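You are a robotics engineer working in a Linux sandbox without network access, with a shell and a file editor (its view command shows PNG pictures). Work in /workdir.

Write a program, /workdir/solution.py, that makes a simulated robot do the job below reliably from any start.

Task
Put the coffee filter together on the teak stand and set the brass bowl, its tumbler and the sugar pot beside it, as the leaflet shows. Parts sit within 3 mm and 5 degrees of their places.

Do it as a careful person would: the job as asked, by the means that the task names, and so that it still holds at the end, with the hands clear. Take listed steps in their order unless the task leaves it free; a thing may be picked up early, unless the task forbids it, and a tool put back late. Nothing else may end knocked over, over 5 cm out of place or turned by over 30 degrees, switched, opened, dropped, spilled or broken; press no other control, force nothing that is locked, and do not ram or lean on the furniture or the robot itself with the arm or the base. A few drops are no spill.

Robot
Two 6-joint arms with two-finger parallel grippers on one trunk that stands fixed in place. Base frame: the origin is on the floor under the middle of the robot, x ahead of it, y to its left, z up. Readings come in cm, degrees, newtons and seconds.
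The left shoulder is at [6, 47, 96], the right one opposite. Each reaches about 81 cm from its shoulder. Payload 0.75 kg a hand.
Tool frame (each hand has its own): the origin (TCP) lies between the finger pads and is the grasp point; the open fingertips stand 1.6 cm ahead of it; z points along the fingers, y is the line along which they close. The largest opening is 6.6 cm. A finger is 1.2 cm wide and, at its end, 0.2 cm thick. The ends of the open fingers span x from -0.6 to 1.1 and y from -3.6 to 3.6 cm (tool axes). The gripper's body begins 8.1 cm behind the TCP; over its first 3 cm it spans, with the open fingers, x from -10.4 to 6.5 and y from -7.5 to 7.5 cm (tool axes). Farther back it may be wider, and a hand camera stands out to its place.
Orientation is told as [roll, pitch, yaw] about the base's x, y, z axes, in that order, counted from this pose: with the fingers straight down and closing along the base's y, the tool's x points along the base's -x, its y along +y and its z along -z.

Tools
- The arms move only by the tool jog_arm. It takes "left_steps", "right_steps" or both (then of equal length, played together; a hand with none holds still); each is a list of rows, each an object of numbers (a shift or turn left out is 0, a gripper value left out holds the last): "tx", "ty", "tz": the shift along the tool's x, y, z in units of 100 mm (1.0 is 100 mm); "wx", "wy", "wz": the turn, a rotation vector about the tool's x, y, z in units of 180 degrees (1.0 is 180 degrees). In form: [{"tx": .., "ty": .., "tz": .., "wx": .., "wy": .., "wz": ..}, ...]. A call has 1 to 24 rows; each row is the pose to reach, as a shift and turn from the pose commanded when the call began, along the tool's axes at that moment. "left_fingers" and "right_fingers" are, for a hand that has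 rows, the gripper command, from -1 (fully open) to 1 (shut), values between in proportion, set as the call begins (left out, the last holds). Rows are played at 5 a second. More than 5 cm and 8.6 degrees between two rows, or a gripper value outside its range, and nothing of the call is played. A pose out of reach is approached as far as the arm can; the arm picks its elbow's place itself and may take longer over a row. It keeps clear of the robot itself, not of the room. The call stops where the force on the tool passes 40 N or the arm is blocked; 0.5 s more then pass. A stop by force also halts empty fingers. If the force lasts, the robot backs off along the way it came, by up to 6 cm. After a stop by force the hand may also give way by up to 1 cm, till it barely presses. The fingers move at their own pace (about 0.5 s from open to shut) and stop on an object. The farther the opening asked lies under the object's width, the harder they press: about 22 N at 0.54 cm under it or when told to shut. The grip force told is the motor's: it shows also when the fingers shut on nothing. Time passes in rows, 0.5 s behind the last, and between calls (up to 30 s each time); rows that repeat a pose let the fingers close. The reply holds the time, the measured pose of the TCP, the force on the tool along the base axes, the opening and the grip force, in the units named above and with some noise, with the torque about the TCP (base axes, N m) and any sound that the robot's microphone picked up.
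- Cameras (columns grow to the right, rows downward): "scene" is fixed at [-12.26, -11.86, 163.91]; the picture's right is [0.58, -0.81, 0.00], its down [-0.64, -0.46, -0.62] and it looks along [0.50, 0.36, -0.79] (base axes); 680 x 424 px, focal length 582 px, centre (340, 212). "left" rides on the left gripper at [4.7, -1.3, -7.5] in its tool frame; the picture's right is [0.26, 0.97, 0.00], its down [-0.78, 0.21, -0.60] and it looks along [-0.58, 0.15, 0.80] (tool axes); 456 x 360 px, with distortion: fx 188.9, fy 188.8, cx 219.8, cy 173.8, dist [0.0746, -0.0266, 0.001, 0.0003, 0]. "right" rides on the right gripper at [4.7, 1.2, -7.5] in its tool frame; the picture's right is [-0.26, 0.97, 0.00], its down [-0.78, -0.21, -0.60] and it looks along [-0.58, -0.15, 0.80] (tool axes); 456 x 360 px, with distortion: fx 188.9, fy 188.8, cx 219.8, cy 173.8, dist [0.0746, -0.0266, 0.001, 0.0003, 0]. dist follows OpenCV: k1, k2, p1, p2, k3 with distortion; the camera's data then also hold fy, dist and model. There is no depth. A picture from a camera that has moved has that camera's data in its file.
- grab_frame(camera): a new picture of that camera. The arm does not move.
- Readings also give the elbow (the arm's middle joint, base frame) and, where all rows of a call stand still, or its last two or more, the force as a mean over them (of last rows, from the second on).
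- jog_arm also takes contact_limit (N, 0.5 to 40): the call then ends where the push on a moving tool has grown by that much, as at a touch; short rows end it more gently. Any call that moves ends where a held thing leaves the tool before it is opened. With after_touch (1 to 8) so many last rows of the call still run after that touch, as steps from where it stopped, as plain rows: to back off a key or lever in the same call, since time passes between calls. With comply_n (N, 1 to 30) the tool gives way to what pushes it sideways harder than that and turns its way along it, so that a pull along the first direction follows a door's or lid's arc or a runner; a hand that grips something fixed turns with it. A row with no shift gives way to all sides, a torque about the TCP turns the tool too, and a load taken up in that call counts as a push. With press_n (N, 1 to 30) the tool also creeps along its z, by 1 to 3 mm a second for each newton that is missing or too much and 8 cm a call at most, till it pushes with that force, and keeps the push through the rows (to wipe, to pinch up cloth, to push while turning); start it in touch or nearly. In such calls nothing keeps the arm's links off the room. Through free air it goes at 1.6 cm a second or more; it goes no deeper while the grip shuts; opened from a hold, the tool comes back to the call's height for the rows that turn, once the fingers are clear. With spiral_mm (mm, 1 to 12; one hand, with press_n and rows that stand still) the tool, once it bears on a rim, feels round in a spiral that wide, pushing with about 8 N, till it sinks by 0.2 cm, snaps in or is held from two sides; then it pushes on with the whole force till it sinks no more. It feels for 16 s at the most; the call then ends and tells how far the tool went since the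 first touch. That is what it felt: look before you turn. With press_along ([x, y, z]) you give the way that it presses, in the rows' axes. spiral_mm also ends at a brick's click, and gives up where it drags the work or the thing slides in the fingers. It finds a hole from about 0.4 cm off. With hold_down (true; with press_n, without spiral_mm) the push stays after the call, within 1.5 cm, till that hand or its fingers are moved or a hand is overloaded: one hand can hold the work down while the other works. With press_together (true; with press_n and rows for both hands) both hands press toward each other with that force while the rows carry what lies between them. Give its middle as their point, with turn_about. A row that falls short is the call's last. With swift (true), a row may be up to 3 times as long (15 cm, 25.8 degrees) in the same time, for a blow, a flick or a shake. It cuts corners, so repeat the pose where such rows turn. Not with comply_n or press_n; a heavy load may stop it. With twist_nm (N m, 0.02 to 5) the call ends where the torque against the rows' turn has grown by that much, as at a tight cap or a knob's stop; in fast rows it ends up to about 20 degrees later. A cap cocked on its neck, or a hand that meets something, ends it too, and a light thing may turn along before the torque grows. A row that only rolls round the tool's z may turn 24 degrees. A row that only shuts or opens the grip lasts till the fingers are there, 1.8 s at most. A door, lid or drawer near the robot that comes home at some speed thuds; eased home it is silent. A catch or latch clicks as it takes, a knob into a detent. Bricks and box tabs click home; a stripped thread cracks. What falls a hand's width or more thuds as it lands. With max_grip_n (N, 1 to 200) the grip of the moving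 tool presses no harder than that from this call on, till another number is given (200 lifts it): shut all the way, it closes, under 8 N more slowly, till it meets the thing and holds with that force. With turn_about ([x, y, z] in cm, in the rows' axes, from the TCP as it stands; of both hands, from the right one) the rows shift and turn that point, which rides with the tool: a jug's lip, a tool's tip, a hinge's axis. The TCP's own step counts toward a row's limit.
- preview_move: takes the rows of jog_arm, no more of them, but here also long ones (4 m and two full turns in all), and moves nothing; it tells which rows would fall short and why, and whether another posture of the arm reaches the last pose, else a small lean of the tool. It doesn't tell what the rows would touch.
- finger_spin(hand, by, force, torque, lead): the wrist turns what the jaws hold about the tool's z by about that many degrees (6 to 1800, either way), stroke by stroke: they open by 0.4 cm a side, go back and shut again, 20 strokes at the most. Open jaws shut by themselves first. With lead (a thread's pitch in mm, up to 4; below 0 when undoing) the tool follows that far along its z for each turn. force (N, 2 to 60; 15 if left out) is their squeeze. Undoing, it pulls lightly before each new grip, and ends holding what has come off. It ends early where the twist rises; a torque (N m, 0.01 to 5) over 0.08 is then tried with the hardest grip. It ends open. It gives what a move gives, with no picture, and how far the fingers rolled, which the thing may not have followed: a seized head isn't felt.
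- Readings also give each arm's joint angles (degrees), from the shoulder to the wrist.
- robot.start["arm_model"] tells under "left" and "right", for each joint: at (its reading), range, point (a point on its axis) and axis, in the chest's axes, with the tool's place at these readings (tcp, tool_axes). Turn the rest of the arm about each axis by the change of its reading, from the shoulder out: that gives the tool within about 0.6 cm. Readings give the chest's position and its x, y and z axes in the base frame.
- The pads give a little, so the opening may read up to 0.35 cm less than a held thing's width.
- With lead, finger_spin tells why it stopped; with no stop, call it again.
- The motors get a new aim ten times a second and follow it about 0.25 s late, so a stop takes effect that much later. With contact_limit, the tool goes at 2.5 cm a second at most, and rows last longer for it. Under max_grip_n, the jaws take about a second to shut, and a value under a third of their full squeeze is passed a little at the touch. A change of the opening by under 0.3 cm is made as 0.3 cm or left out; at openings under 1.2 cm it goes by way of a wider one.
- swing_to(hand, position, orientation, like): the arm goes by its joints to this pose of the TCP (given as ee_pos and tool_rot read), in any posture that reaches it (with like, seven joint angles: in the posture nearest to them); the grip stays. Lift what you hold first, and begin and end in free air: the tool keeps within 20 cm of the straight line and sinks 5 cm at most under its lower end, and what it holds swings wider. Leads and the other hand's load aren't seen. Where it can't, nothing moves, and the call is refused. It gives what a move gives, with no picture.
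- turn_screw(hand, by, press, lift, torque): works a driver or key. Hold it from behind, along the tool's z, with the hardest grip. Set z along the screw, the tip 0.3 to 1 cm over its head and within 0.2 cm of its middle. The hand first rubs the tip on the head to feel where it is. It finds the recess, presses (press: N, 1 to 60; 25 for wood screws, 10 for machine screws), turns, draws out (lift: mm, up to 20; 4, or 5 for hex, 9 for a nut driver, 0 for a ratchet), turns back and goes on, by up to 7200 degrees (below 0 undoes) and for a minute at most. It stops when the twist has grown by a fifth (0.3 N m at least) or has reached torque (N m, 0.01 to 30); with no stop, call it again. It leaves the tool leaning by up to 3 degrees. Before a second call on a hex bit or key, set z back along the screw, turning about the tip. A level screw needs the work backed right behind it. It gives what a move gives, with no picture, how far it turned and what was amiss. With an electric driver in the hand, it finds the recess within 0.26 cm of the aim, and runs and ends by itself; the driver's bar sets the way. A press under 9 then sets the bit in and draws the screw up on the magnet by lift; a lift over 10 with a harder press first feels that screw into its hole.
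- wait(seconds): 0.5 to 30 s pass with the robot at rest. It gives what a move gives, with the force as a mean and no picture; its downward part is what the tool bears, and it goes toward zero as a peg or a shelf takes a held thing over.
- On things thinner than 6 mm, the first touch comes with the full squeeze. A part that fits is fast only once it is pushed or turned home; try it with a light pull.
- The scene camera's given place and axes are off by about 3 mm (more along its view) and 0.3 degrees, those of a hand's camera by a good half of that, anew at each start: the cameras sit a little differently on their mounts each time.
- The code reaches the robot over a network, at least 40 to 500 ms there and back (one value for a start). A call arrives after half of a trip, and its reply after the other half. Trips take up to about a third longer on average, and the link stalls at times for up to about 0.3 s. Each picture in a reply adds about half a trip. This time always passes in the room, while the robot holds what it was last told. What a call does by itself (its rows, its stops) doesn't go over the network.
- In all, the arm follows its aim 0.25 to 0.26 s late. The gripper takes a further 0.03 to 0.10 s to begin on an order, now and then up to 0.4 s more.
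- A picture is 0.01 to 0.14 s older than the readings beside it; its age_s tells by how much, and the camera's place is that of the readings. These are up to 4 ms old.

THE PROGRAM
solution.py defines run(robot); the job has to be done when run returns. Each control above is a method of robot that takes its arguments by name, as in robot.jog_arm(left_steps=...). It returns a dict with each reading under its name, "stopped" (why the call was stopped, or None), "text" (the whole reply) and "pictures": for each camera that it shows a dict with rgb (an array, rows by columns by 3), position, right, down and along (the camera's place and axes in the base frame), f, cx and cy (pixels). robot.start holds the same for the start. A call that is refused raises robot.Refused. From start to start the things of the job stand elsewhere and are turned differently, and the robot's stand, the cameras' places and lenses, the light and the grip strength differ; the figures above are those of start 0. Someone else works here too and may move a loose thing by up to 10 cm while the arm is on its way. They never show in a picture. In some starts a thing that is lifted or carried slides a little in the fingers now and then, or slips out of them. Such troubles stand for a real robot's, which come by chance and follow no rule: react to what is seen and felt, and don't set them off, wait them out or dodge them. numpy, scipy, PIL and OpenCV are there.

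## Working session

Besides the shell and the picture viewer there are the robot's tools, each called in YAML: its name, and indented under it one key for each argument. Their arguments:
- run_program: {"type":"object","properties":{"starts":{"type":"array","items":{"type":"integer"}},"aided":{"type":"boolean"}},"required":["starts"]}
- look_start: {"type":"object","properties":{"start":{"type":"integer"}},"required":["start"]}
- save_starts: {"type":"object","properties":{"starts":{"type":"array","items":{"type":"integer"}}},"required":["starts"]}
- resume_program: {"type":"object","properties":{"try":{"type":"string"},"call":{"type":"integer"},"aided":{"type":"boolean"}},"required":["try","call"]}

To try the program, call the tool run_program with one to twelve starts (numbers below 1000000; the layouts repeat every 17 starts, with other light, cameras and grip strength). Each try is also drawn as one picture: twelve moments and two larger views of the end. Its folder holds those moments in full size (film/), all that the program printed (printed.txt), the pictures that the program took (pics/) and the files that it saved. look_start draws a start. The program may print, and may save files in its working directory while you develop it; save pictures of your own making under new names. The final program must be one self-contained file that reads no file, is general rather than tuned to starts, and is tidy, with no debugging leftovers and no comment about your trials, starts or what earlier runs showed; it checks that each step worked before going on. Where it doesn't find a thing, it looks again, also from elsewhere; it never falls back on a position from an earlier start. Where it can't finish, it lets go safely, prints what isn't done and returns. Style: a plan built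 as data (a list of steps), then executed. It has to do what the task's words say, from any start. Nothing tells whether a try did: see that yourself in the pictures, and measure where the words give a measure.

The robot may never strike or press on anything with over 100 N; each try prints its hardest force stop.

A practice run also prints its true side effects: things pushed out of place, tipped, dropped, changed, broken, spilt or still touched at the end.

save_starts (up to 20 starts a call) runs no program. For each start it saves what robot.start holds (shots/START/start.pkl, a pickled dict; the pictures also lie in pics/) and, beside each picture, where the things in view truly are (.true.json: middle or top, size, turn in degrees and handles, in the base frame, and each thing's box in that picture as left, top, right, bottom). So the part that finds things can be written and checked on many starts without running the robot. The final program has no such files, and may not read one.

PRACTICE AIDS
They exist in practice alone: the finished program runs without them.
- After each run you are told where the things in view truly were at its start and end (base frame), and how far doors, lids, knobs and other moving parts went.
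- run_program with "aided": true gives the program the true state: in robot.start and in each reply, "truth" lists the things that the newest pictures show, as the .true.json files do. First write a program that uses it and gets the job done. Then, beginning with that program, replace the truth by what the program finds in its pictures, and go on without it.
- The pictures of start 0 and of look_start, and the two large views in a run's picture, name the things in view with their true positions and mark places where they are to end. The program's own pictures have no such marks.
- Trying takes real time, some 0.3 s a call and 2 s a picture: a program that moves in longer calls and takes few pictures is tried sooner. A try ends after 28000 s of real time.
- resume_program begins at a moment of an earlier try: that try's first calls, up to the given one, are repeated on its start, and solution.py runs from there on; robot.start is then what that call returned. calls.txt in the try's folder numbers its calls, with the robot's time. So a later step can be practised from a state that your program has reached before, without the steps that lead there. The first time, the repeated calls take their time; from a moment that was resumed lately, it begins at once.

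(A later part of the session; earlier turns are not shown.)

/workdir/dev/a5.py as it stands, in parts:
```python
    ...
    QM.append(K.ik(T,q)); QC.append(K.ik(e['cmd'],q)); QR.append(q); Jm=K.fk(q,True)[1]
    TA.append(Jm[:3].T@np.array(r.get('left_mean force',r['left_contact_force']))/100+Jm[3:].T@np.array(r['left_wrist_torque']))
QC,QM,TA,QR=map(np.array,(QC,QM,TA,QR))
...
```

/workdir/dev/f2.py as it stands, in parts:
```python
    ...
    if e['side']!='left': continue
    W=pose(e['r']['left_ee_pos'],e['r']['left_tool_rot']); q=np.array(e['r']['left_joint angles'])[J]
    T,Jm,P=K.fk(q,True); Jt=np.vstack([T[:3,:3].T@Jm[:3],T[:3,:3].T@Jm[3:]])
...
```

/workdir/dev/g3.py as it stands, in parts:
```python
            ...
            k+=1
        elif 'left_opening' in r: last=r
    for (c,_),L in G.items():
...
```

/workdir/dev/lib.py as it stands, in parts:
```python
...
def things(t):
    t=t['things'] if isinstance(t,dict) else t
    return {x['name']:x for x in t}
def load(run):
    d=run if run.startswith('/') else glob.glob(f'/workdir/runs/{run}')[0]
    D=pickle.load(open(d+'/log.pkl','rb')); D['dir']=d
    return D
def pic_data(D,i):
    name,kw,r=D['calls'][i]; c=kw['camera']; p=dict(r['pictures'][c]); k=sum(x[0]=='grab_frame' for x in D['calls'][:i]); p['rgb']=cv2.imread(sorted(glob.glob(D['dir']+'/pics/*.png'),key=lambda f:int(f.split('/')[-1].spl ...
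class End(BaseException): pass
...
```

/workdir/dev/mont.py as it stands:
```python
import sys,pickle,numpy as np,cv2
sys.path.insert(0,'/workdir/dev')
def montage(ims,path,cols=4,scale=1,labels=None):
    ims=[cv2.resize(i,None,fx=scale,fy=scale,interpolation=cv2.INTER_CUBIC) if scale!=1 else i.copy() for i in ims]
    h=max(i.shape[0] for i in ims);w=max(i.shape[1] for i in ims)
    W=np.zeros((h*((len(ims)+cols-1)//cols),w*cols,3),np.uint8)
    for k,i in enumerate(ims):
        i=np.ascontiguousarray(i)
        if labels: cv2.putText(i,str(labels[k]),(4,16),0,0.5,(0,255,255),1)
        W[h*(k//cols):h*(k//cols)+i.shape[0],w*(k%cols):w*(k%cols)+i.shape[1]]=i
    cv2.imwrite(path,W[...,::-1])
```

run_program:
  starts: [8,14,4,9,1,11]
  aided: true

```text
start 8: the program ran to its end; ended at 874 s after 283 calls; force stops 0; side effects: cf plunger on the floor; picture: runs/027_start8/film.png
truly, at the start (base frame, cm): empty lower pot middle [47.1, 31.8, 79.0], turned -94.0 degrees; upper coffee pot middle [34.0, 30.8, 79.6], turned -90.0 degrees; coffee plunger middle [30.5, 22.8, 78.0], turned -33.0 degrees; filter lid middle [33.4, 11.4, 77.3], turned -71.0 degrees; brass bowl middle [45.0, -7.7, 78.0], turned -90.0 degrees; brass tumbler middle [33.8, 0.8, 79.7], turned -84.0 degrees; sugar pot middle [34.7, -7.8, 78.1], turned -156.0 degrees; cucumber round middle [35.8, -19.3, 77.5], turned 52.0 degrees; tomato ketchup bottle flip lid middle [57.5, 15.0, 96.0], turned to -0.0 degrees (shut 0.0, open 150.0); tomato round middle [43.2, -23.0, 77.6], turned 134.0 degrees; cucumber round middle [35.8, -26.8, 77.5], turned 115.0 degrees; small steel dip bowl middle [56.2, -5.0, 77.8], turned 90.0 degrees; teak coffee stand middle [45.5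, 12.3, 76.9], turned -90.0 degrees; pale wooden board middle [39.5, -30.5, 76.6], turned -90.0 degrees; tomato round middle [43.2, -30.5, 77.6], turned 6.0 degrees; tomato ketchup bottle middle [57.5, 15.0, 85.8], turned 82.0 degrees
truly, at the end (base frame, cm): empty lower pot middle [45.5, 21.8, 80.0], turned -137.0 degrees; upper coffee pot middle [45.5, 21.8, 85.6], turned -122.0 degrees; filter lid middle [33.4, 11.4, 77.3], turned -71.0 degrees; brass bowl middle [45.0, -7.7, 78.0], turned -90.0 degrees; brass tumbler middle [33.8, 0.8, 79.7], turned -84.0 degrees; sugar pot middle [34.7, -7.8, 78.1], turned -156.0 degrees; leaflet middle [39.4, 58.5, 89.3], turned -90.0 degrees; cucumber round middle [35.8, -41.8, 77.5], turned 139.0 degrees; cucumber round middle [35.8, -34.2, 77.5], turned -11.0 degrees; cucumber round middle [35.8, -26.8, 77.5], turned 115.0 degrees; tomato round middle [43.2, -38.0, 77.6], turned -83.0 degrees; pale wooden board middle [39.5, -30.5, 76.6], turned -90.0 degrees; tomato round middle [43.2, -30.5, 77.6], turned 6.0 degrees; cucumber round middle [35.8, -19.3, 77.5], turned 52.0 degrees; tomato ketchup bottle flip lid middle [57.5, 15.0, 96.0], turned to -0.0 degrees (shut 0.0, open 150.0); dial middle [56.0, 28.0, 80.8], turned to 0.0 degrees (shut 0.0, open 355.0)
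truly, parts that move: tomato ketchup bottle flip lid turns from 0 (shut) to 150 (open) degrees: -0 at the start, -0 to -0 on the way, -0 at the end; dial turns from 0 (shut) to 355 (open) degrees: 0 at the start, 0 to 0 on the way, 0 at the end; lunch box lid turns from 0 (shut) to 105 (open) degrees: -0 at the start, -0 to -0 on the way, -0 at the end
DROP 110 plunger [-15.1   9.6  14.5] -> [-25.1  15.2 -74. ] 0
Setback: the plunger has slipped out
Setback: the left arm does not reach
Setback: the plunger is not where it was
Setback: the plunger is not where it was
Setback: the plunger is not where it was
Setback: the plunger is not where it was
Not done: plunger, lid, brass bowl, brass tumbler, sugar pot

start 14: the program ran to its end; ended at 150 s after 111 calls; force stops 0; side effects: none; picture: runs/027_start14/film.png
truly, at the start (base frame, cm): empty lower pot middle [44.8, 21.1, 79.0], turned -97.0 degrees; upper coffee pot middle [34.5, 21.0, 79.6], turned -93.0 degrees; coffee plunger middle [32.5, 13.8, 78.0], turned -93.0 degrees; filter lid middle [34.3, 4.4, 77.3], turned 103.0 degrees; brass bowl middle [44.7, -18.2, 78.0], turned 89.0 degrees; brass tumbler middle [31.2, -5.5, 79.7], turned -25.0 degrees; sugar pot middle [32.3, -15.5, 78.1], turned 165.0 degrees; tomato ketchup bottle flip lid middle [57.5, 5.0, 96.0], turned to -0.0 degrees (shut 0.0, open 150.0); dial middle [56.0, 18.0, 80.8], turned to 0.0 degrees (shut 0.0, open 355.0); tomato ketchup bottle middle [57.5, 5.0, 85.8], turned 82.0 degrees; teak coffee stand middle [45.5, 2.3, 76.9], turned -90.0 degrees; kitchen timer middle [56.0, 18.0, 77.7], turned 90.0 degrees; cucumber round middle [35.8, -29.3, 77.5], turned 52.0 degrees; tomato round middle [43.2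, -33.0, 77.6], turned 134.0 degrees; cucumber round middle [35.8, -36.8, 77.5], turned 115.0 degrees; tiny steel salt bowl middle [59.8, -4.5, 77.4], turned 90.0 degrees
truly, at the end (base frame, cm): empty lower pot middle [46.0, 12.0, 80.7], turned -136.0 degrees; upper coffee pot middle [47.6, 13.2, 86.0], turned -132.0 degrees; coffee plunger middle [29.8, 14.5, 78.0], turned -91.0 degrees; filter lid middle [34.3, 4.4, 77.3], turned 103.0 degrees; brass bowl middle [44.7, -18.2, 78.0], turned 89.0 degrees; brass tumbler middle [31.2, -5.5, 79.7], turned -25.0 degrees; sugar pot middle [32.3, -15.5, 78.1], turned 165.0 degrees; teak coffee stand middle [45.5, 2.3, 76.9], turned -90.0 degrees; dial middle [56.0, 18.0, 80.8], turned to 0.0 degrees (shut 0.0, open 355.0); kitchen timer middle [56.0, 18.0, 77.7], turned 90.0 degrees; tomato ketchup bottle middle [57.5, 5.0, 85.8], turned 82.0 degrees; tomato ketchup bottle flip lid middle [57.5, 5.0, 96.0], turned to -0.0 degrees (shut 0.0, open 150.0); tiny steel salt bowl middle [59.8, -4.5, 77.4], turned 90.0 degrees; leaflet middle [39.4, 48.5, 89.3], turned -90.0 degrees; cucumber round middle [35.8, -44.2, 77.5], turned -11.0 degrees; cucumber round middle [35.8, -36.8, 77.5], turned 115.0 degrees
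truly, parts that move: tomato ketchup bottle flip lid turns from 0 (shut) to 150 (open) degrees: -0 at the start, -0 to -0 on the way, -0 at the end; dial turns from 0 (shut) to 355 (open) degrees: 0 at the start, 0 to 0 on the way, 0 at the end; lunch box lid turns from 0 (shut) to 105 (open) degrees: -0 at the start, -0 to -0 on the way, -0 at the end
Setback: row 1 steps farther than a row can; nothing moved
Setback: row 1 steps farther than a row can; nothing moved
Setback: row 1 steps farther than a row can; nothing moved
Setback: row 1 steps farther than a row can; nothing moved
Setback: row 1 steps farther than a row can; nothing moved
Setback: row 1 steps farther than a row can; nothing moved
The hand could not be drawn clear: row 1 steps farther than a row can; nothing moved
Not done: plunger, lid, brass bowl, brass tumbler, sugar pot

start 4: the program ran to its end; ended at 976 s after 358 calls; force stops 0; side effects: cf plunger on the floor; picture: runs/027_start4/film.png
truly, at the start (base frame, cm): empty lower pot middle [45.0, 21.9, 79.0], turned -83.0 degrees; upper coffee pot middle [30.2, 22.6, 79.6], turned -13.0 degrees; coffee plunger middle [29.7, 12.5, 78.0], turned 10.0 degrees; filter lid middle [33.2, 1.2, 77.3], turned -85.0 degrees; brass bowl middle [45.0, -17.7, 78.0], turned -90.0 degrees; brass tumbler middle [33.6, -8.1, 79.7], turned -96.0 degrees; sugar pot middle [32.6, -18.4, 78.1], turned -46.0 degrees; tomato ketchup bottle flip lid middle [57.5, 5.0, 96.0], turned to -0.0 degrees (shut 0.0, open 150.0); teak coffee stand middle [45.5, 2.3, 76.9], turned -90.0 degrees; tomato ketchup bottle middle [57.5, 5.0, 85.8], turned 82.0 degrees; cucumber round middle [35.8, -29.3, 77.5], turned 52.0 degrees; dial middle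 [56.0, 18.0, 80.8], turned to 0.0 degrees (shut 0.0, open 355.0); kitchen timer middle [56.0, 18.0, 77.7], turned 90.0 degrees; cucumber round middle [35.8, -36.8, 77.5], turned 115.0 degrees; tomato round middle [43.2, -33.0, 77.6], turned 134.0 degrees; leaflet middle [39.6, 48.7, 89.3], turned -89.0 degrees
truly, at the end (base frame, cm): empty lower pot middle [45.3, 11.9, 80.0], turned -117.0 degrees; upper coffee pot middle [45.3, 11.8, 85.6], turned -65.0 degrees; filter lid middle [33.2, 1.2, 77.3], turned -85.0 degrees; brass bowl middle [45.0, -17.7, 78.0], turned -90.0 degrees; brass tumbler middle [33.6, -8.1, 79.7], turned -96.0 degrees; sugar pot middle [32.6, -18.4, 78.1], turned -46.0 degrees; leaflet middle [45.8, 49.0, 89.3], turned -72.0 degrees; cucumber round middle [35.8, -44.2, 77.5], turned -11.0 degrees; cucumber round middle [35.8, -36.8, 77.5], turned 115.0 degrees; cucumber round middle [35.8, -51.8, 77.5], turned 139.0 degrees; pale wooden board middle [39.5, -40.5, 76.6], turned -90.0 degrees; cucumber round middle [35.8, -29.3, 77.5], turned 52.0 degrees; tomato round middle [43.2, -40.5, 77.6], turned 6.0 degrees; tomato round middle [43.2, -48.0, 77.6], turned -83.0 degrees; tomato round middle [43.2, -33.0, 77.6], turned 134.0 degrees
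truly, parts that move: tomato ketchup bottle flip lid turns from 0 (shut) to 150 (open) degrees: -0 at the start, -0 to -0 on the way, -0 at the end; dial turns from 0 (shut) to 355 (open) degrees: 0 at the start, 0 to 0 on the way, 0 at the end; lunch box lid turns from 0 (shut) to 105 (open) degrees: -0 at the start, -0 to -0 on the way, -0 at the end; sandwich press switch turns from -7 (shut) to 7 (open) degrees: -7 at the start, -7 to -7 on the way, -7 at the end
DROP 35 lower pot [-0.6 17.   6. ] -> [-0.4 17.5  3. ] 0
Setback: the lower pot has slipped out
Setback: the upper pot does not sit right
DROP 148 plunger [-17.6  10.6  16.5] -> [-44.5  33.2 -74. ] 0
Setback: the plunger has slipped out
Setback: the plunger is not where it was
Setback: the plunger is not where it was
Setback: the plunger is not where it was
Setback: the plunger is not where it was
Setback: the plunger is not where it was
Not done: plunger, lid, brass bowl, brass tumbler, sugar pot

start 9: the program ran to its end; ended at 1094 s after 522 calls; force stops 0; side effects: none; picture: runs/027_start9/film.png
truly, at the start (base frame, cm): empty lower pot middle [44.5, 30.8, 79.0], turned -90.0 degrees; upper coffee pot middle [30.5, 31.7, 79.6], turned 30.0 degrees; coffee plunger middle [33.1, 21.7, 78.0], turned -99.0 degrees; filter lid middle [31.9, 11.7, 77.3], turned -95.0 degrees; brass bowl middle [45.4, -9.3, 78.0], turned 90.0 degrees; brass tumbler middle [32.6, 1.3, 79.7], turned -83.0 degrees; sugar pot middle [32.2, -11.5, 78.1], turned -175.0 degrees; cucumber round middle [35.8, -19.3, 77.5], turned 52.0 degrees; tomato round middle [43.2, -23.0, 77.6], turned 134.0 degrees; cucumber round middle [35.8, -26.8, 77.5], turned 115.0 degrees; tomato ketchup bottle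 flip lid middle [57.5, 15.0, 96.0], turned to -0.0 degrees (shut 0.0, open 150.0); small steel dip bowl middle [56.2, -5.0, 77.8], turned 90.0 degrees; teak coffee stand middle [45.5, 12.3, 76.9], turned -90.0 degrees; pale wooden board middle [39.5, -30.5, 76.6], turned -90.0 degrees; tomato round middle [43.2, -30.5, 77.6], turned 6.0 degrees; cucumber round middle [35.8, -34.2, 77.5], turned -11.0 degrees
truly, at the end (base frame, cm): empty lower pot middle [45.5, 21.8, 80.0], turned -131.0 degrees; upper coffee pot middle [45.5, 21.8, 85.6], turned -10.0 degrees; filter lid middle [45.4, 21.8, 89.6], turned -76.0 degrees; brass bowl middle [45.5, 12.3, 79.0], turned 131.0 degrees; brass tumbler middle [45.4, 12.2, 81.1], turned 95.0 degrees; sugar pot middle [45.4, 2.6, 79.1], turned -134.0 degrees; cucumber round middle [35.8, -41.8, 77.5], turned 139.0 degrees; leaflet middle [39.4, 58.5, 89.3], turned -90.0 degrees; cucumber round middle [35.8, -34.2, 77.5], turned -11.0 degrees; tomato round middle [43.2, -38.0, 77.6], turned -83.0 degrees; cucumber round middle [35.8, -26.8, 77.5], turned 115.0 degrees; pale wooden board middle [39.5, -30.5, 76.6], turned -90.0 degrees; tomato round middle [43.2, -30.5, 77.6], turned 6.0 degrees; cucumber round middle [35.8, -19.3, 77.5], turned 52.0 degrees; tomato round middle [43.2, -23.0, 77.6], turned 134.0 degrees
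truly, parts that move: tomato ketchup bottle flip lid turns from 0 (shut) to 150 (open) degrees: -0 at the start, -0 to -0 on the way, -0 at the end; dial turns from 0 (shut) to 355 (open) degrees: 0 at the start, 0 to 0 on the way, 0 at the end; lunch box lid turns from 0 (shut) to 105 (open) degrees: -0 at the start, -0 to -0 on the way, -0 at the end
Setback: row 1 steps farther than a row can; nothing moved
Setback: the plunger is not where it was
Setback: the plunger had to be stood up
DROP 274 lid [-15.7  -1.9  17.5] -> [-15.7  -1.9   1.3] 0
Setback: the lid has slipped out
Setback: the brass tumbler cannot be seated as it is held
Setback: the brass tumbler is not where it was
All parts are in their places.

start 1: the program ran to its end; ended at 834 s after 465 calls; force stops 0; side effects: none; picture: runs/027_start1/film.png
truly, at the start (base frame, cm): empty lower pot middle [50.0, 36.9, 79.0], turned -80.0 degrees; upper coffee pot middle [37.0, 36.0, 79.6], turned 112.0 degrees; coffee plunger middle [36.0, 27.0, 78.0], turned -99.0 degrees; filter lid middle [38.1, 16.8, 77.3], turned -103.0 degrees; brass bowl middle [50.3, -4.1, 78.0], turned 93.0 degrees; brass tumbler middle [35.9, 7.8, 79.7], turned -91.0 degrees; sugar pot middle [37.2, -0.6, 78.1], turned 15.0 degrees; cucumber round middle [40.8, -14.3, 77.5], turned 52.0 degrees; tomato round middle [48.2, -18.0, 77.6], turned 134.0 degrees; cucumber round middle [40.8, -21.8, 77.5], turned 115.0 degrees; tomato ketchup bottle flip lid middle [62.5, 20.0, 96.0], turned to -0.0 degrees (shut 0.0, open 150.0); teak coffee stand middle [50.5, 17.3, 76.9], turned -90.0 degrees; small steel dip bowl middle [61.2, 0.0, 77.8], turned 90.0 degrees; pale wooden board middle [44.5, -25.5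, 76.6], turned -90.0 degrees; tomato round middle [48.2, -25.5, 77.6], turned 6.0 degrees; cucumber round middle [40.8, -29.2, 77.5], turned -11.0 degrees
truly, at the end (base frame, cm): empty lower pot middle [50.5, 26.9, 80.0], turned -124.0 degrees; upper coffee pot middle [50.4, 26.9, 85.6], turned -4.0 degrees; filter lid middle [50.5, 26.9, 89.6], turned -107.0 degrees; brass bowl middle [50.5, 17.3, 79.0], turned 162.0 degrees; brass tumbler middle [50.5, 17.2, 81.1], turned -111.0 degrees; sugar pot middle [50.4, 7.7, 79.1], turned 56.0 degrees; cucumber round middle [40.8, -36.8, 77.5], turned 139.0 degrees; cucumber round middle [40.8, -29.2, 77.5], turned -11.0 degrees; tomato round middle [48.2, -33.0, 77.6], turned -83.0 degrees; cucumber round middle [40.8, -21.8, 77.5], turned 115.0 degrees; leaflet middle [48.6, 64.7, 89.3], turned -80.0 degrees; pale wooden board middle [44.5, -25.5, 76.6], turned -90.0 degrees; tomato round middle [48.2, -25.5, 77.6], turned 6.0 degrees
truly, parts that move: tomato ketchup bottle flip lid turns from 0 (shut) to 150 (open) degrees: -0 at the start, -0 to -0 on the way, -0 at the end; dial turns from 0 (shut) to 355 (open) degrees: 0 at the start, 0 to 0 on the way, 0 at the end; lunch box lid turns from 0 (shut) to 105 (open) degrees: -0 at the start, -0 to -0 on the way, -0 at the end
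DROP 68 upper pot [-15.1  16.8   8.7] -> [-11.   20.3   2.9] 90
Setback: the upper pot has slipped out
Setback: the upper pot had to be stood up
Setback: the upper pot is not where it was
DROP 300 brass bowl [-0.6 -4.8  6.5] -> [-0.6 -4.7  3.8] 0
Setback: the brass bowl has slipped out
DROP 399 sugar pot [-13.5 -18.5   4.6] -> [-13.9 -17.9   2.1] 0
Setback: the sugar pot has slipped out
All parts are in their places.

start 11: the program ran to its end; ended at 979 s after 495 calls; force stops 0; side effects: none; picture: runs/027_start11/film.png
truly, at the start (base frame, cm): empty lower pot middle [54.1, 21.4, 79.0], turned -89.0 degrees; upper coffee pot middle [44.0, 20.8, 79.6], turned -90.0 degrees; coffee plunger middle [42.0, 10.6, 78.0], turned -98.0 degrees; filter lid middle [44.2, 2.6, 77.3], turned -94.0 degrees; brass bowl middle [55.0, -17.7, 78.0], turned -90.0 degrees; brass tumbler middle [44.3, -5.9, 79.7], turned -84.0 degrees; sugar pot middle [45.0, -16.3, 78.1], turned -171.0 degrees; cucumber round middle [45.8, -29.2, 77.5], turned 52.0 degrees; cucumber round middle [45.8, -36.7, 77.5], turned 115.0 degrees; tomato round middle [53.2, -33.0, 77.6], turned 134.0 degrees; teak coffee stand middle [55.5, 2.3, 76.9], turned -90.0 degrees; small steel dip bowl middle [66.2, -15.0, 77.8], turned 90.0 degrees; pale wooden board middle [49.5, -40.5, 76.6], turned -90.0 degrees; tomato round middle [53.2, -40.5, 77.6], turned 6.0 degrees; cucumber round middle [45.8, -44.2, 77.5], turned -11.0 degrees; tomato ketchup bottle flip lid middle [67.5, 5.0, 96.0], turned to -0.0 degrees (shut 0.0, open 150.0)
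truly, at the end (base frame, cm): empty lower pot middle [55.5, 12.0, 80.0], turned -144.0 degrees; upper coffee pot middle [55.4, 12.0, 85.6], turned 71.0 degrees; filter lid middle [55.5, 12.0, 89.6], turned -88.0 degrees; brass bowl middle [55.5, 2.3, 79.0], turned -62.0 degrees; brass tumbler middle [55.5, 2.4, 81.1], turned -56.0 degrees; sugar pot middle [55.3, -7.4, 79.1], turned -163.0 degrees; leaflet middle [49.4, 48.5, 89.3], turned -90.0 degrees; cucumber round middle [45.8, -44.2, 77.5], turned -11.0 degrees; cucumber round middle [45.8, -36.7, 77.5], turned 115.0 degrees; cucumber round middle [45.8, -51.7, 77.5], turned 139.0 degrees; cucumber round middle [45.8, -29.2, 77.5], turned 52.0 degrees; pale wooden board middle [49.5, -40.5, 76.6], turned -90.0 degrees; tomato round middle [53.2, -40.5, 77.6], turned 6.0 degrees; tomato round middle [53.2, -47.9, 77.6], turned -83.0 degrees; tomato round middle [53.2, -33.0, 77.6], turned 134.0 degrees
truly, parts that move: tomato ketchup bottle flip lid turns from 0 (shut) to 150 (open) degrees: -0 at the start, -0 to -0 on the way, -0 at the end; dial turns from 0 (shut) to 355 (open) degrees: 0 at the start, 0 to 0 on the way, 0 at the end; lunch box lid turns from 0 (shut) to 105 (open) degrees: -0 at the start, -0 to -0 on the way, -0 at the end; sandwich press switch turns from -7 (shut) to 7 (open) degrees: -7 at the start, -7 to -7 on the way, -7 at the end
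Setback: the lower pot is not where it was
DROP 56 lower pot [ 1.7 20.8  5.6] -> [ 1.8 20.3  3. ] 0
Setback: the lower pot has slipped out
DROP 127 upper pot [-3.7 12.  13.4] -> [-9.8 21.   2.9] 89
Setback: the upper pot has slipped out
Setback: the upper pot had to be stood up
DROP 262 plunger [-15.1   8.9   5.7] -> [-15.1   8.7   2. ] 0
Setback: the plunger has slipped out
All parts are in their places.
```

```bash
cd /workdir/dev; export OMP_NUM_THREADS=1 OPENBLAS_NUM_THREADS=1; tail -32 ../runs/027_start14/notes.txt | cut -c1-220; cat ev.py tr.py lf.py; grep -n -B8 "row 1" ../runs/027_start9/notes.txt | cut -c1-200
```

```text
102    slide? 0.14537312 75 [ 0.15 -0.06  5.12] 65.46
102    slide? 0.1551296 73 [-0.38 -0.2   5.53] 65.15
102    slide? 0.15671584 73 [-0.56 -0.18  5.83] 66.09
102    slide? 0.16371253 76 [-0.65 -0.06  6.23] 69.51
103 SETBACK row 1 steps farther than a row can; nothing moved
104    slide? 0.18765551 77 [ 1.1  -0.03  3.65] 62.03
104    slide? 0.1677582 81 [1.13 0.11 4.3 ] 67.69
104    slide? 0.13079882 76 [ 0.14 -0.06  5.09] 65.75
104    slide? 0.15155712 73 [-0.52 -0.21  5.64] 63.56
104    slide? 0.13981253 74 [-0.38 -0.18  5.8 ] 67.84
104    slide? 0.17049599 77 [-0.56 -0.16  6.21] 70.47
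105 SETBACK row 1 steps farther than a row can; nothing moved
106    slide? 0.1882999 77 [ 1.14 -0.03  3.76] 62.32
106    slide? 0.15625979 80 [1.15 0.09 4.33] 66.69
106    slide? 0.15892895 75 [ 0.13 -0.08  5.1 ] 64.23
106    slide? 0.16710053 77 [ 0.12 -0.03  5.32] 66.1
106    slide? 0.15465483 75 [-0.32 -0.16  5.93] 69.91
106    slide? 0.19436368 77 [-0.4  -0.1   6.18] 70.47
107 SETBACK row 1 steps farther than a row can; nothing moved
108    slide? 0.17441626 78 [ 1.2  -0.05  3.95] 63.51
108    slide? 0.18187673 79 [ 1.21 -0.09  4.38] 67.95
108    slide? 0.17536952 77 [ 0.34 -0.09  5.11] 65.18
108    slide? 0.15426278 77 [ 0.14 -0.07  5.38] 67.44
108    slide? 0.14615183 74 [-0.44 -0.13  6.  ] 66.64
108    slide? 0.17636982 76 [-0.46 -0.04  6.38] 69.95
109 SETBACK row 1 steps farther than a row can; nothing moved
110    slide? 0.18432622 78 [ 1.19 -0.06  4.  ] 63.19
110    slide? 0.18513517 79 [ 1.22 -0.11  4.36] 66.25
110    slide? 0.17348264 83 [1.22 0.01 4.81] 69.15
110    slide? 0.11862434 77 [ 0.09 -0.13  5.59] 67.79
110    slide? 0.16486093 75 [-0.15 -0.11  5.99] 69.38
110    slide? 0.16953787 77 [-0.44 -0.07  6.44] 70.6
"""python ev.py RUN [from to]: per call: arm pose, opening and true changes"""
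from lib import *
D=load(sys.argv[1]); lo,hi=(map(int,sys.argv[2:4]) if len(sys.argv)>2 else (0,0))
last={k:v for k,v in things(D['start']['truth']).items()}
short=lambda k:k.split()[-1] if 'pot' not in k else k.split()[-2 if 'empty' in k else 0]
for i,(n,kw,r) in enumerate(D['calls'],1):
    ch=[]
    for k,v in things(r.get('truth') or []).items():
        if 'round' in k: continue
        if k in last and (length(np.subtract(v['centre'],last[k]['centre']))>.15 or abs(v.get('tilt',0)-last[k].get('tilt',0))>2):
            if lo<=i<=hi or k not in NAMES.values(): ch.append(f"{short(k)}{v['centre']}t{v.get('tilt')}y{v.get('yaw',0):.0f}")
            last[k]=v
        last.setdefault(k,v)
    s=kw.get('hand') or kw.get('camera') or ('left' if 'left_steps' in kw else 'right')
    if lo<=i<=hi or ch:
        print(i,n[:4],s[0],*([r[s+'_ee_pos'],np.round(r[s+'_tool_rot']).astype(int),r[s+'_opening'],'F%.0f'%length(r[s+'_contact_force'])] if s+'_ee_pos' in r else []),*ch,(r.get('stopped') or '')[:60])
"""python tr.py RUN from to NAME...: true centres per call"""
from lib import *
D=load(sys.argv[1]); lo,hi=map(int,sys.argv[2:4])
for i,(n,kw,r) in enumerate(D['calls'],1):
    if lo<=i<=hi:
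        s=kw.get('hand') or kw.get('camera') or ('left' if 'left_steps' in kw else 'right'); t=things(r.get('truth') or [])
        print(i,n[:4],s[0],*([r[s+'_ee_pos'],r[s+'_opening']] if s+'_ee_pos' in r else []),*[f"{w}{v['centre']}t{v.get('tilt')}" for w in sys.argv[4:] for k,v in t.items() if w in k and 'steel' not in k and 'flip' not in k])
"""python lf.py RUN...: replays, tells the hand's farthest reach toward the leaflet per move"""
import sys
from lib import *
for run in sys.argv[1:]:
    R=Replay(run); ns={'__name__':'x'}; exec(open(R.D['dir']+'/solution.py').read().split('import pickle as _pk')[0],ns)
    ns['note']=lambda *a:None; ns['print']=lambda *a:None
    job=ns['Job'](R,ns['PLAN']); A=ns['Arm']; mv=A.move; rec=[]
    def move(self,*w,**k):
        if job.stand is not None and self.side=='left':
            poses=spaced([self.pose(),*w],2); T=tool_frame(poses); j,_=self.joints_for(poses); piv=self.chain(j)[1]
            fore=np.moveaxis(np.linspace(piv[...,4,:],piv[...,2,:],7)[1:],0,-2)
            c=np.concatenate([carry(T,HAND[:,:3]),fore],-2); r=np.r_[HAND[:,3],np.full(6,3.)]
            L=carry(inverse(job.stand.pose),c); x,y,z=np.moveaxis(L,-1,0)
            d=np.minimum(np.minimum(y-25.25,x+15.8),26.5-z)+r
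            i,b=np.unravel_index(d.argmax(),d.shape); rec.append((d.max(),R.i+1,b,L[i,b],poses[i,3:]))
        if R.i>110: raise End
        return mv(self,*w,**k)
    A.move=move
    try: job.carry_out()
    except End: pass
    rec.sort(key=lambda r:-r[0]); print(run,*[f'\n   {d:.1f} call {i} ball {b} at {p} rot {np.round(q)}' for d,i,b,p,q in rec[:1]+[r for r in rec if r[1]>45][:1]+[r for r in rec if r[1]<17][:1]])
23-79    off [ 0.03 -0.02 -0.05] [ 0.02  0.03 -0.05] 0.22
24-82 sight upper pot teak  0.63/98 upper 0.79/142 [47.83 23.27 81.92] 0.66 0.06
25-82    off [-0.04 -0.02 -0.08] [-0.05  0.03 -0.08] 0.66
26-82 grasp plunger 0.45 left 3.4 [ 35.14  23.    79.96   0.   -15.     0.  ]
27-84 sight plunger teak  0.65/109 plung 0.77/81 [35.46 23.31 76.01] 0.0 0.56
28-86 sight plunger teak  0.63/101 plung 0.74/82 [35.5  23.32 76.02] 0.0 0.04
29-89 at grasp 0.1
30-92 load plung 0.75/69 teak  0.00/0 [35.56 23.25 78.09] 0.52 [1.23 0.01 3.66] 1.24
31:96 SETBACK row 1 steps farther than a row can; nothing moved
```

View /workdir/runs/027_start14/film.png

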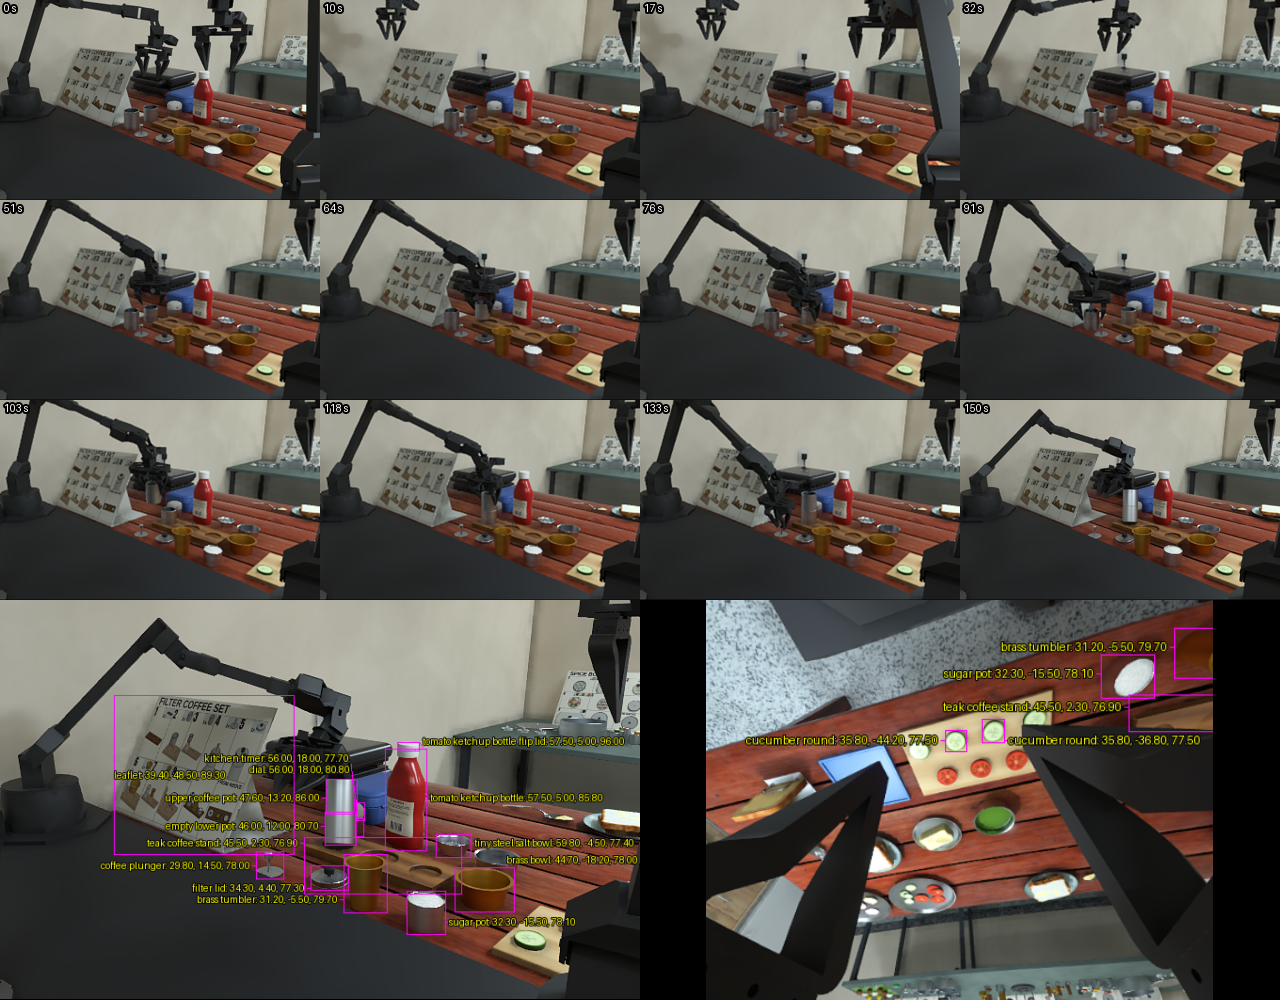

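```bash
cd /workdir/dev; export OMP_NUM_THREADS=1 OPENBLAS_NUM_THREADS=1; python - <<'EOF'
from lib import *
for run,lo,hi in (('027_start14',90,104),('027_start9',90,100)):
    D=load(run)
    for i,(n,kw,r) in enumerate(D['calls'],1):
        if lo<=i<=hi and n!='grab_frame':
            rows=kw.get('left_steps'); t=things(r.get('truth') or [])
            print(i,n,len(rows or []),np.array(list(rows[0].values()))*np.repeat([10,180],3) if rows else '',r.get('refused'),r.get('left_ee_pos'),r.get('left_tool_rot'),r.get('left_joint angles'),r.get('left_opening'),r.get('left_contact_force'),r.get('stopped'))
    print()
EOF
python ev.py 027_start4 | head -20; python ev.py 027_start1 | head
```

```text
90 jog_arm 4 [ 0. -0.  0.  0. -0.  0.] None [32.22, 13.31, 82.45] [-2.7, -15.6, 1.9] [57.7, 21.7, 0.0, 110.2, -19.1, 39.3, 73.0] 3.2 [-0.2, -2.0, 2.5] None
91 jog_arm 2 [-0.31 -0.04 -0.86  0.66 -0.18  0.13] None [32.14, 13.51, 82.55] [-2.1, -15.4, 1.7] [57.7, 21.5, 0.0, 110.2, -18.9, 40.1, 72.6] 3.2 [4.4, -6.8, -5.1] None
92 jog_arm 6 [ 0.69  0.4   1.25 -1.26  0.43  0.17] None [32.17, 13.56, 80.1] [-2.0, -15.4, 1.8] [57.7, 24.7, 0.0, 110.8, -20.7, 36.6, 75.0] 3.2 [-0.1, 0.9, 4.6] None
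93 jog_arm 4 [ 0.  0.  0.  0. -0.  0.] None [32.19, 13.43, 80.09] [-2.4, -15.5, 1.9] [57.7, 24.7, 0.0, 110.9, -20.6, 36.1, 75.0] 1.25 [0.6, -4.0, 4.1] None
94 jog_arm 6 [-0.66 -0.68 -1.26  1.35 -0.86  0.15] None [32.09, 13.49, 82.12] [-2.5, -15.4, 1.6] [57.6, 21.9, 0.0, 110.6, -19.1, 38.9, 72.9] 1.25 [-0.7, 1.0, -7.1] None
96 jog_arm 4 [-0.11 -0.04 -0.56  0.25  0.05  0.21] None [32.08, 13.56, 86.02] [-2.5, -15.4, 1.6] [57.6, 17.1, 0.0, 109.1, -16.9, 44.9, 69.9] 1.25 [-0.9, -0.4, -7.7] None
97 jog_arm 22 [ 0.2   0.41  0.9  -1.18  1.45 -0.06] None [34.86, 14.35, 90.37] [-4.1, 48.4, 0.7] [35.4, 44.4, 0.0, 64.4, 31.6, 108.5, 37.8] 1.25 [-11.8, 15.6, 31.9] None
98 jog_arm 4 [ 0.  0.  0.  0. -0.  0.] None [35.01, 14.46, 90.32] [-4.0, 48.5, 1.1] [35.1, 44.5, 0.0, 64.4, 31.6, 108.6, 37.8] 3.74 [-7.7, 14.8, 32.1] None
99 jog_arm 2 [ 4.55  0.48 -6.63  3.87 -6.28  0.93] row 1 steps farther than a row can; nothing moved None None None None None None
101 jog_arm 24 [ 1.91  0.4  -4.72  2.84 -7.04  2.03] row 1 steps farther than a row can; nothing moved None None None None None None
103 jog_arm 24 [ 1.91  0.4  -4.72  2.84 -7.04  2.03] row 1 steps farther than a row can; nothing moved None None None None None None

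90 jog_arm 4 [0. 0. 0. 0. 0. 0.] None [33.56, 22.55, 79.89] [0.8, -13.7, 3.0] [47.5, 18.1, 0.0, 123.0, -20.9, 32.4, 67.6] 1.24 [0.9, 1.4, 5.7] None
91 jog_arm 6 [-0.79 -0.52 -1.    1.21 -1.27  0.02] None [33.54, 22.42, 81.91] [0.4, -13.6, 2.8] [47.5, 15.1, 0.0, 122.3, -18.6, 35.6, 64.8] 1.24 [0.3, -1.0, -6.3] None
93 jog_arm 4 [-0.18 -0.11 -0.51  0.33 -0.08  0.1 ] None [33.37, 22.45, 85.72] [0.1, -13.4, 2.8] [47.5, 9.5, 0.0, 120.9, -15.4, 42.1, 61.1] 1.24 [0.0, 1.1, -6.7] None
94 jog_arm 22 [ 0.26  0.4   0.79 -0.89  1.49 -0.23] None [35.74, 22.03, 90.69] [-8.1, 50.1, -3.6] [27.2, 38.5, 0.0, 75.9, 27.2, 108.7, 25.8] 1.24 [-10.5, 8.2, 32.4] None
95 jog_arm 4 [ 0.  0.  0. -0.  0. -0.] None [35.71, 22.01, 90.73] [-8.4, 50.4, -3.7] [27.1, 38.6, 0.0, 75.9, 27.4, 108.9, 25.8] 3.74 [-8.3, 7.9, 32.7] None
96 jog_arm 2 [ 4.7  -0.4  -5.46  2.54 -7.41  2.37] row 1 steps farther than a row can; nothing moved None None None None None None
98 jog_arm 24 [ 1.82 -0.39 -3.45  1.39 -7.21  3.07] None [34.05, 22.24, 90.1] [-4.7, 15.9, -84.0] [44.8, 19.5, 0.0, 96.3, -6.3, 79.7, -36.7] 3.74 [9.4, -8.2, -1.6] None
99 jog_arm 19 [ 0.06  0.    0.04 -1.07 -1.25  3.48] None [33.2, 22.21, 90.23] [-1.3, -10.2, -145.3] [37.3, 11.5, 0.0, 107.0, 10.1, 66.2, -112.6] 3.74 [-10.0, 6.3, -0.9] None

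272 jog_ l [45.56, 27.03, 83.38] [ 22 -39   5] 6.6 F7 leaflet[45.7, 48.9, 89.3]t0y-73 
64 jog_ l [36.87, 36.11, 85.47] [ 2 31 41] 5.7 F8 leaflet[48.6, 64.7, 89.3]t0y-80 
```

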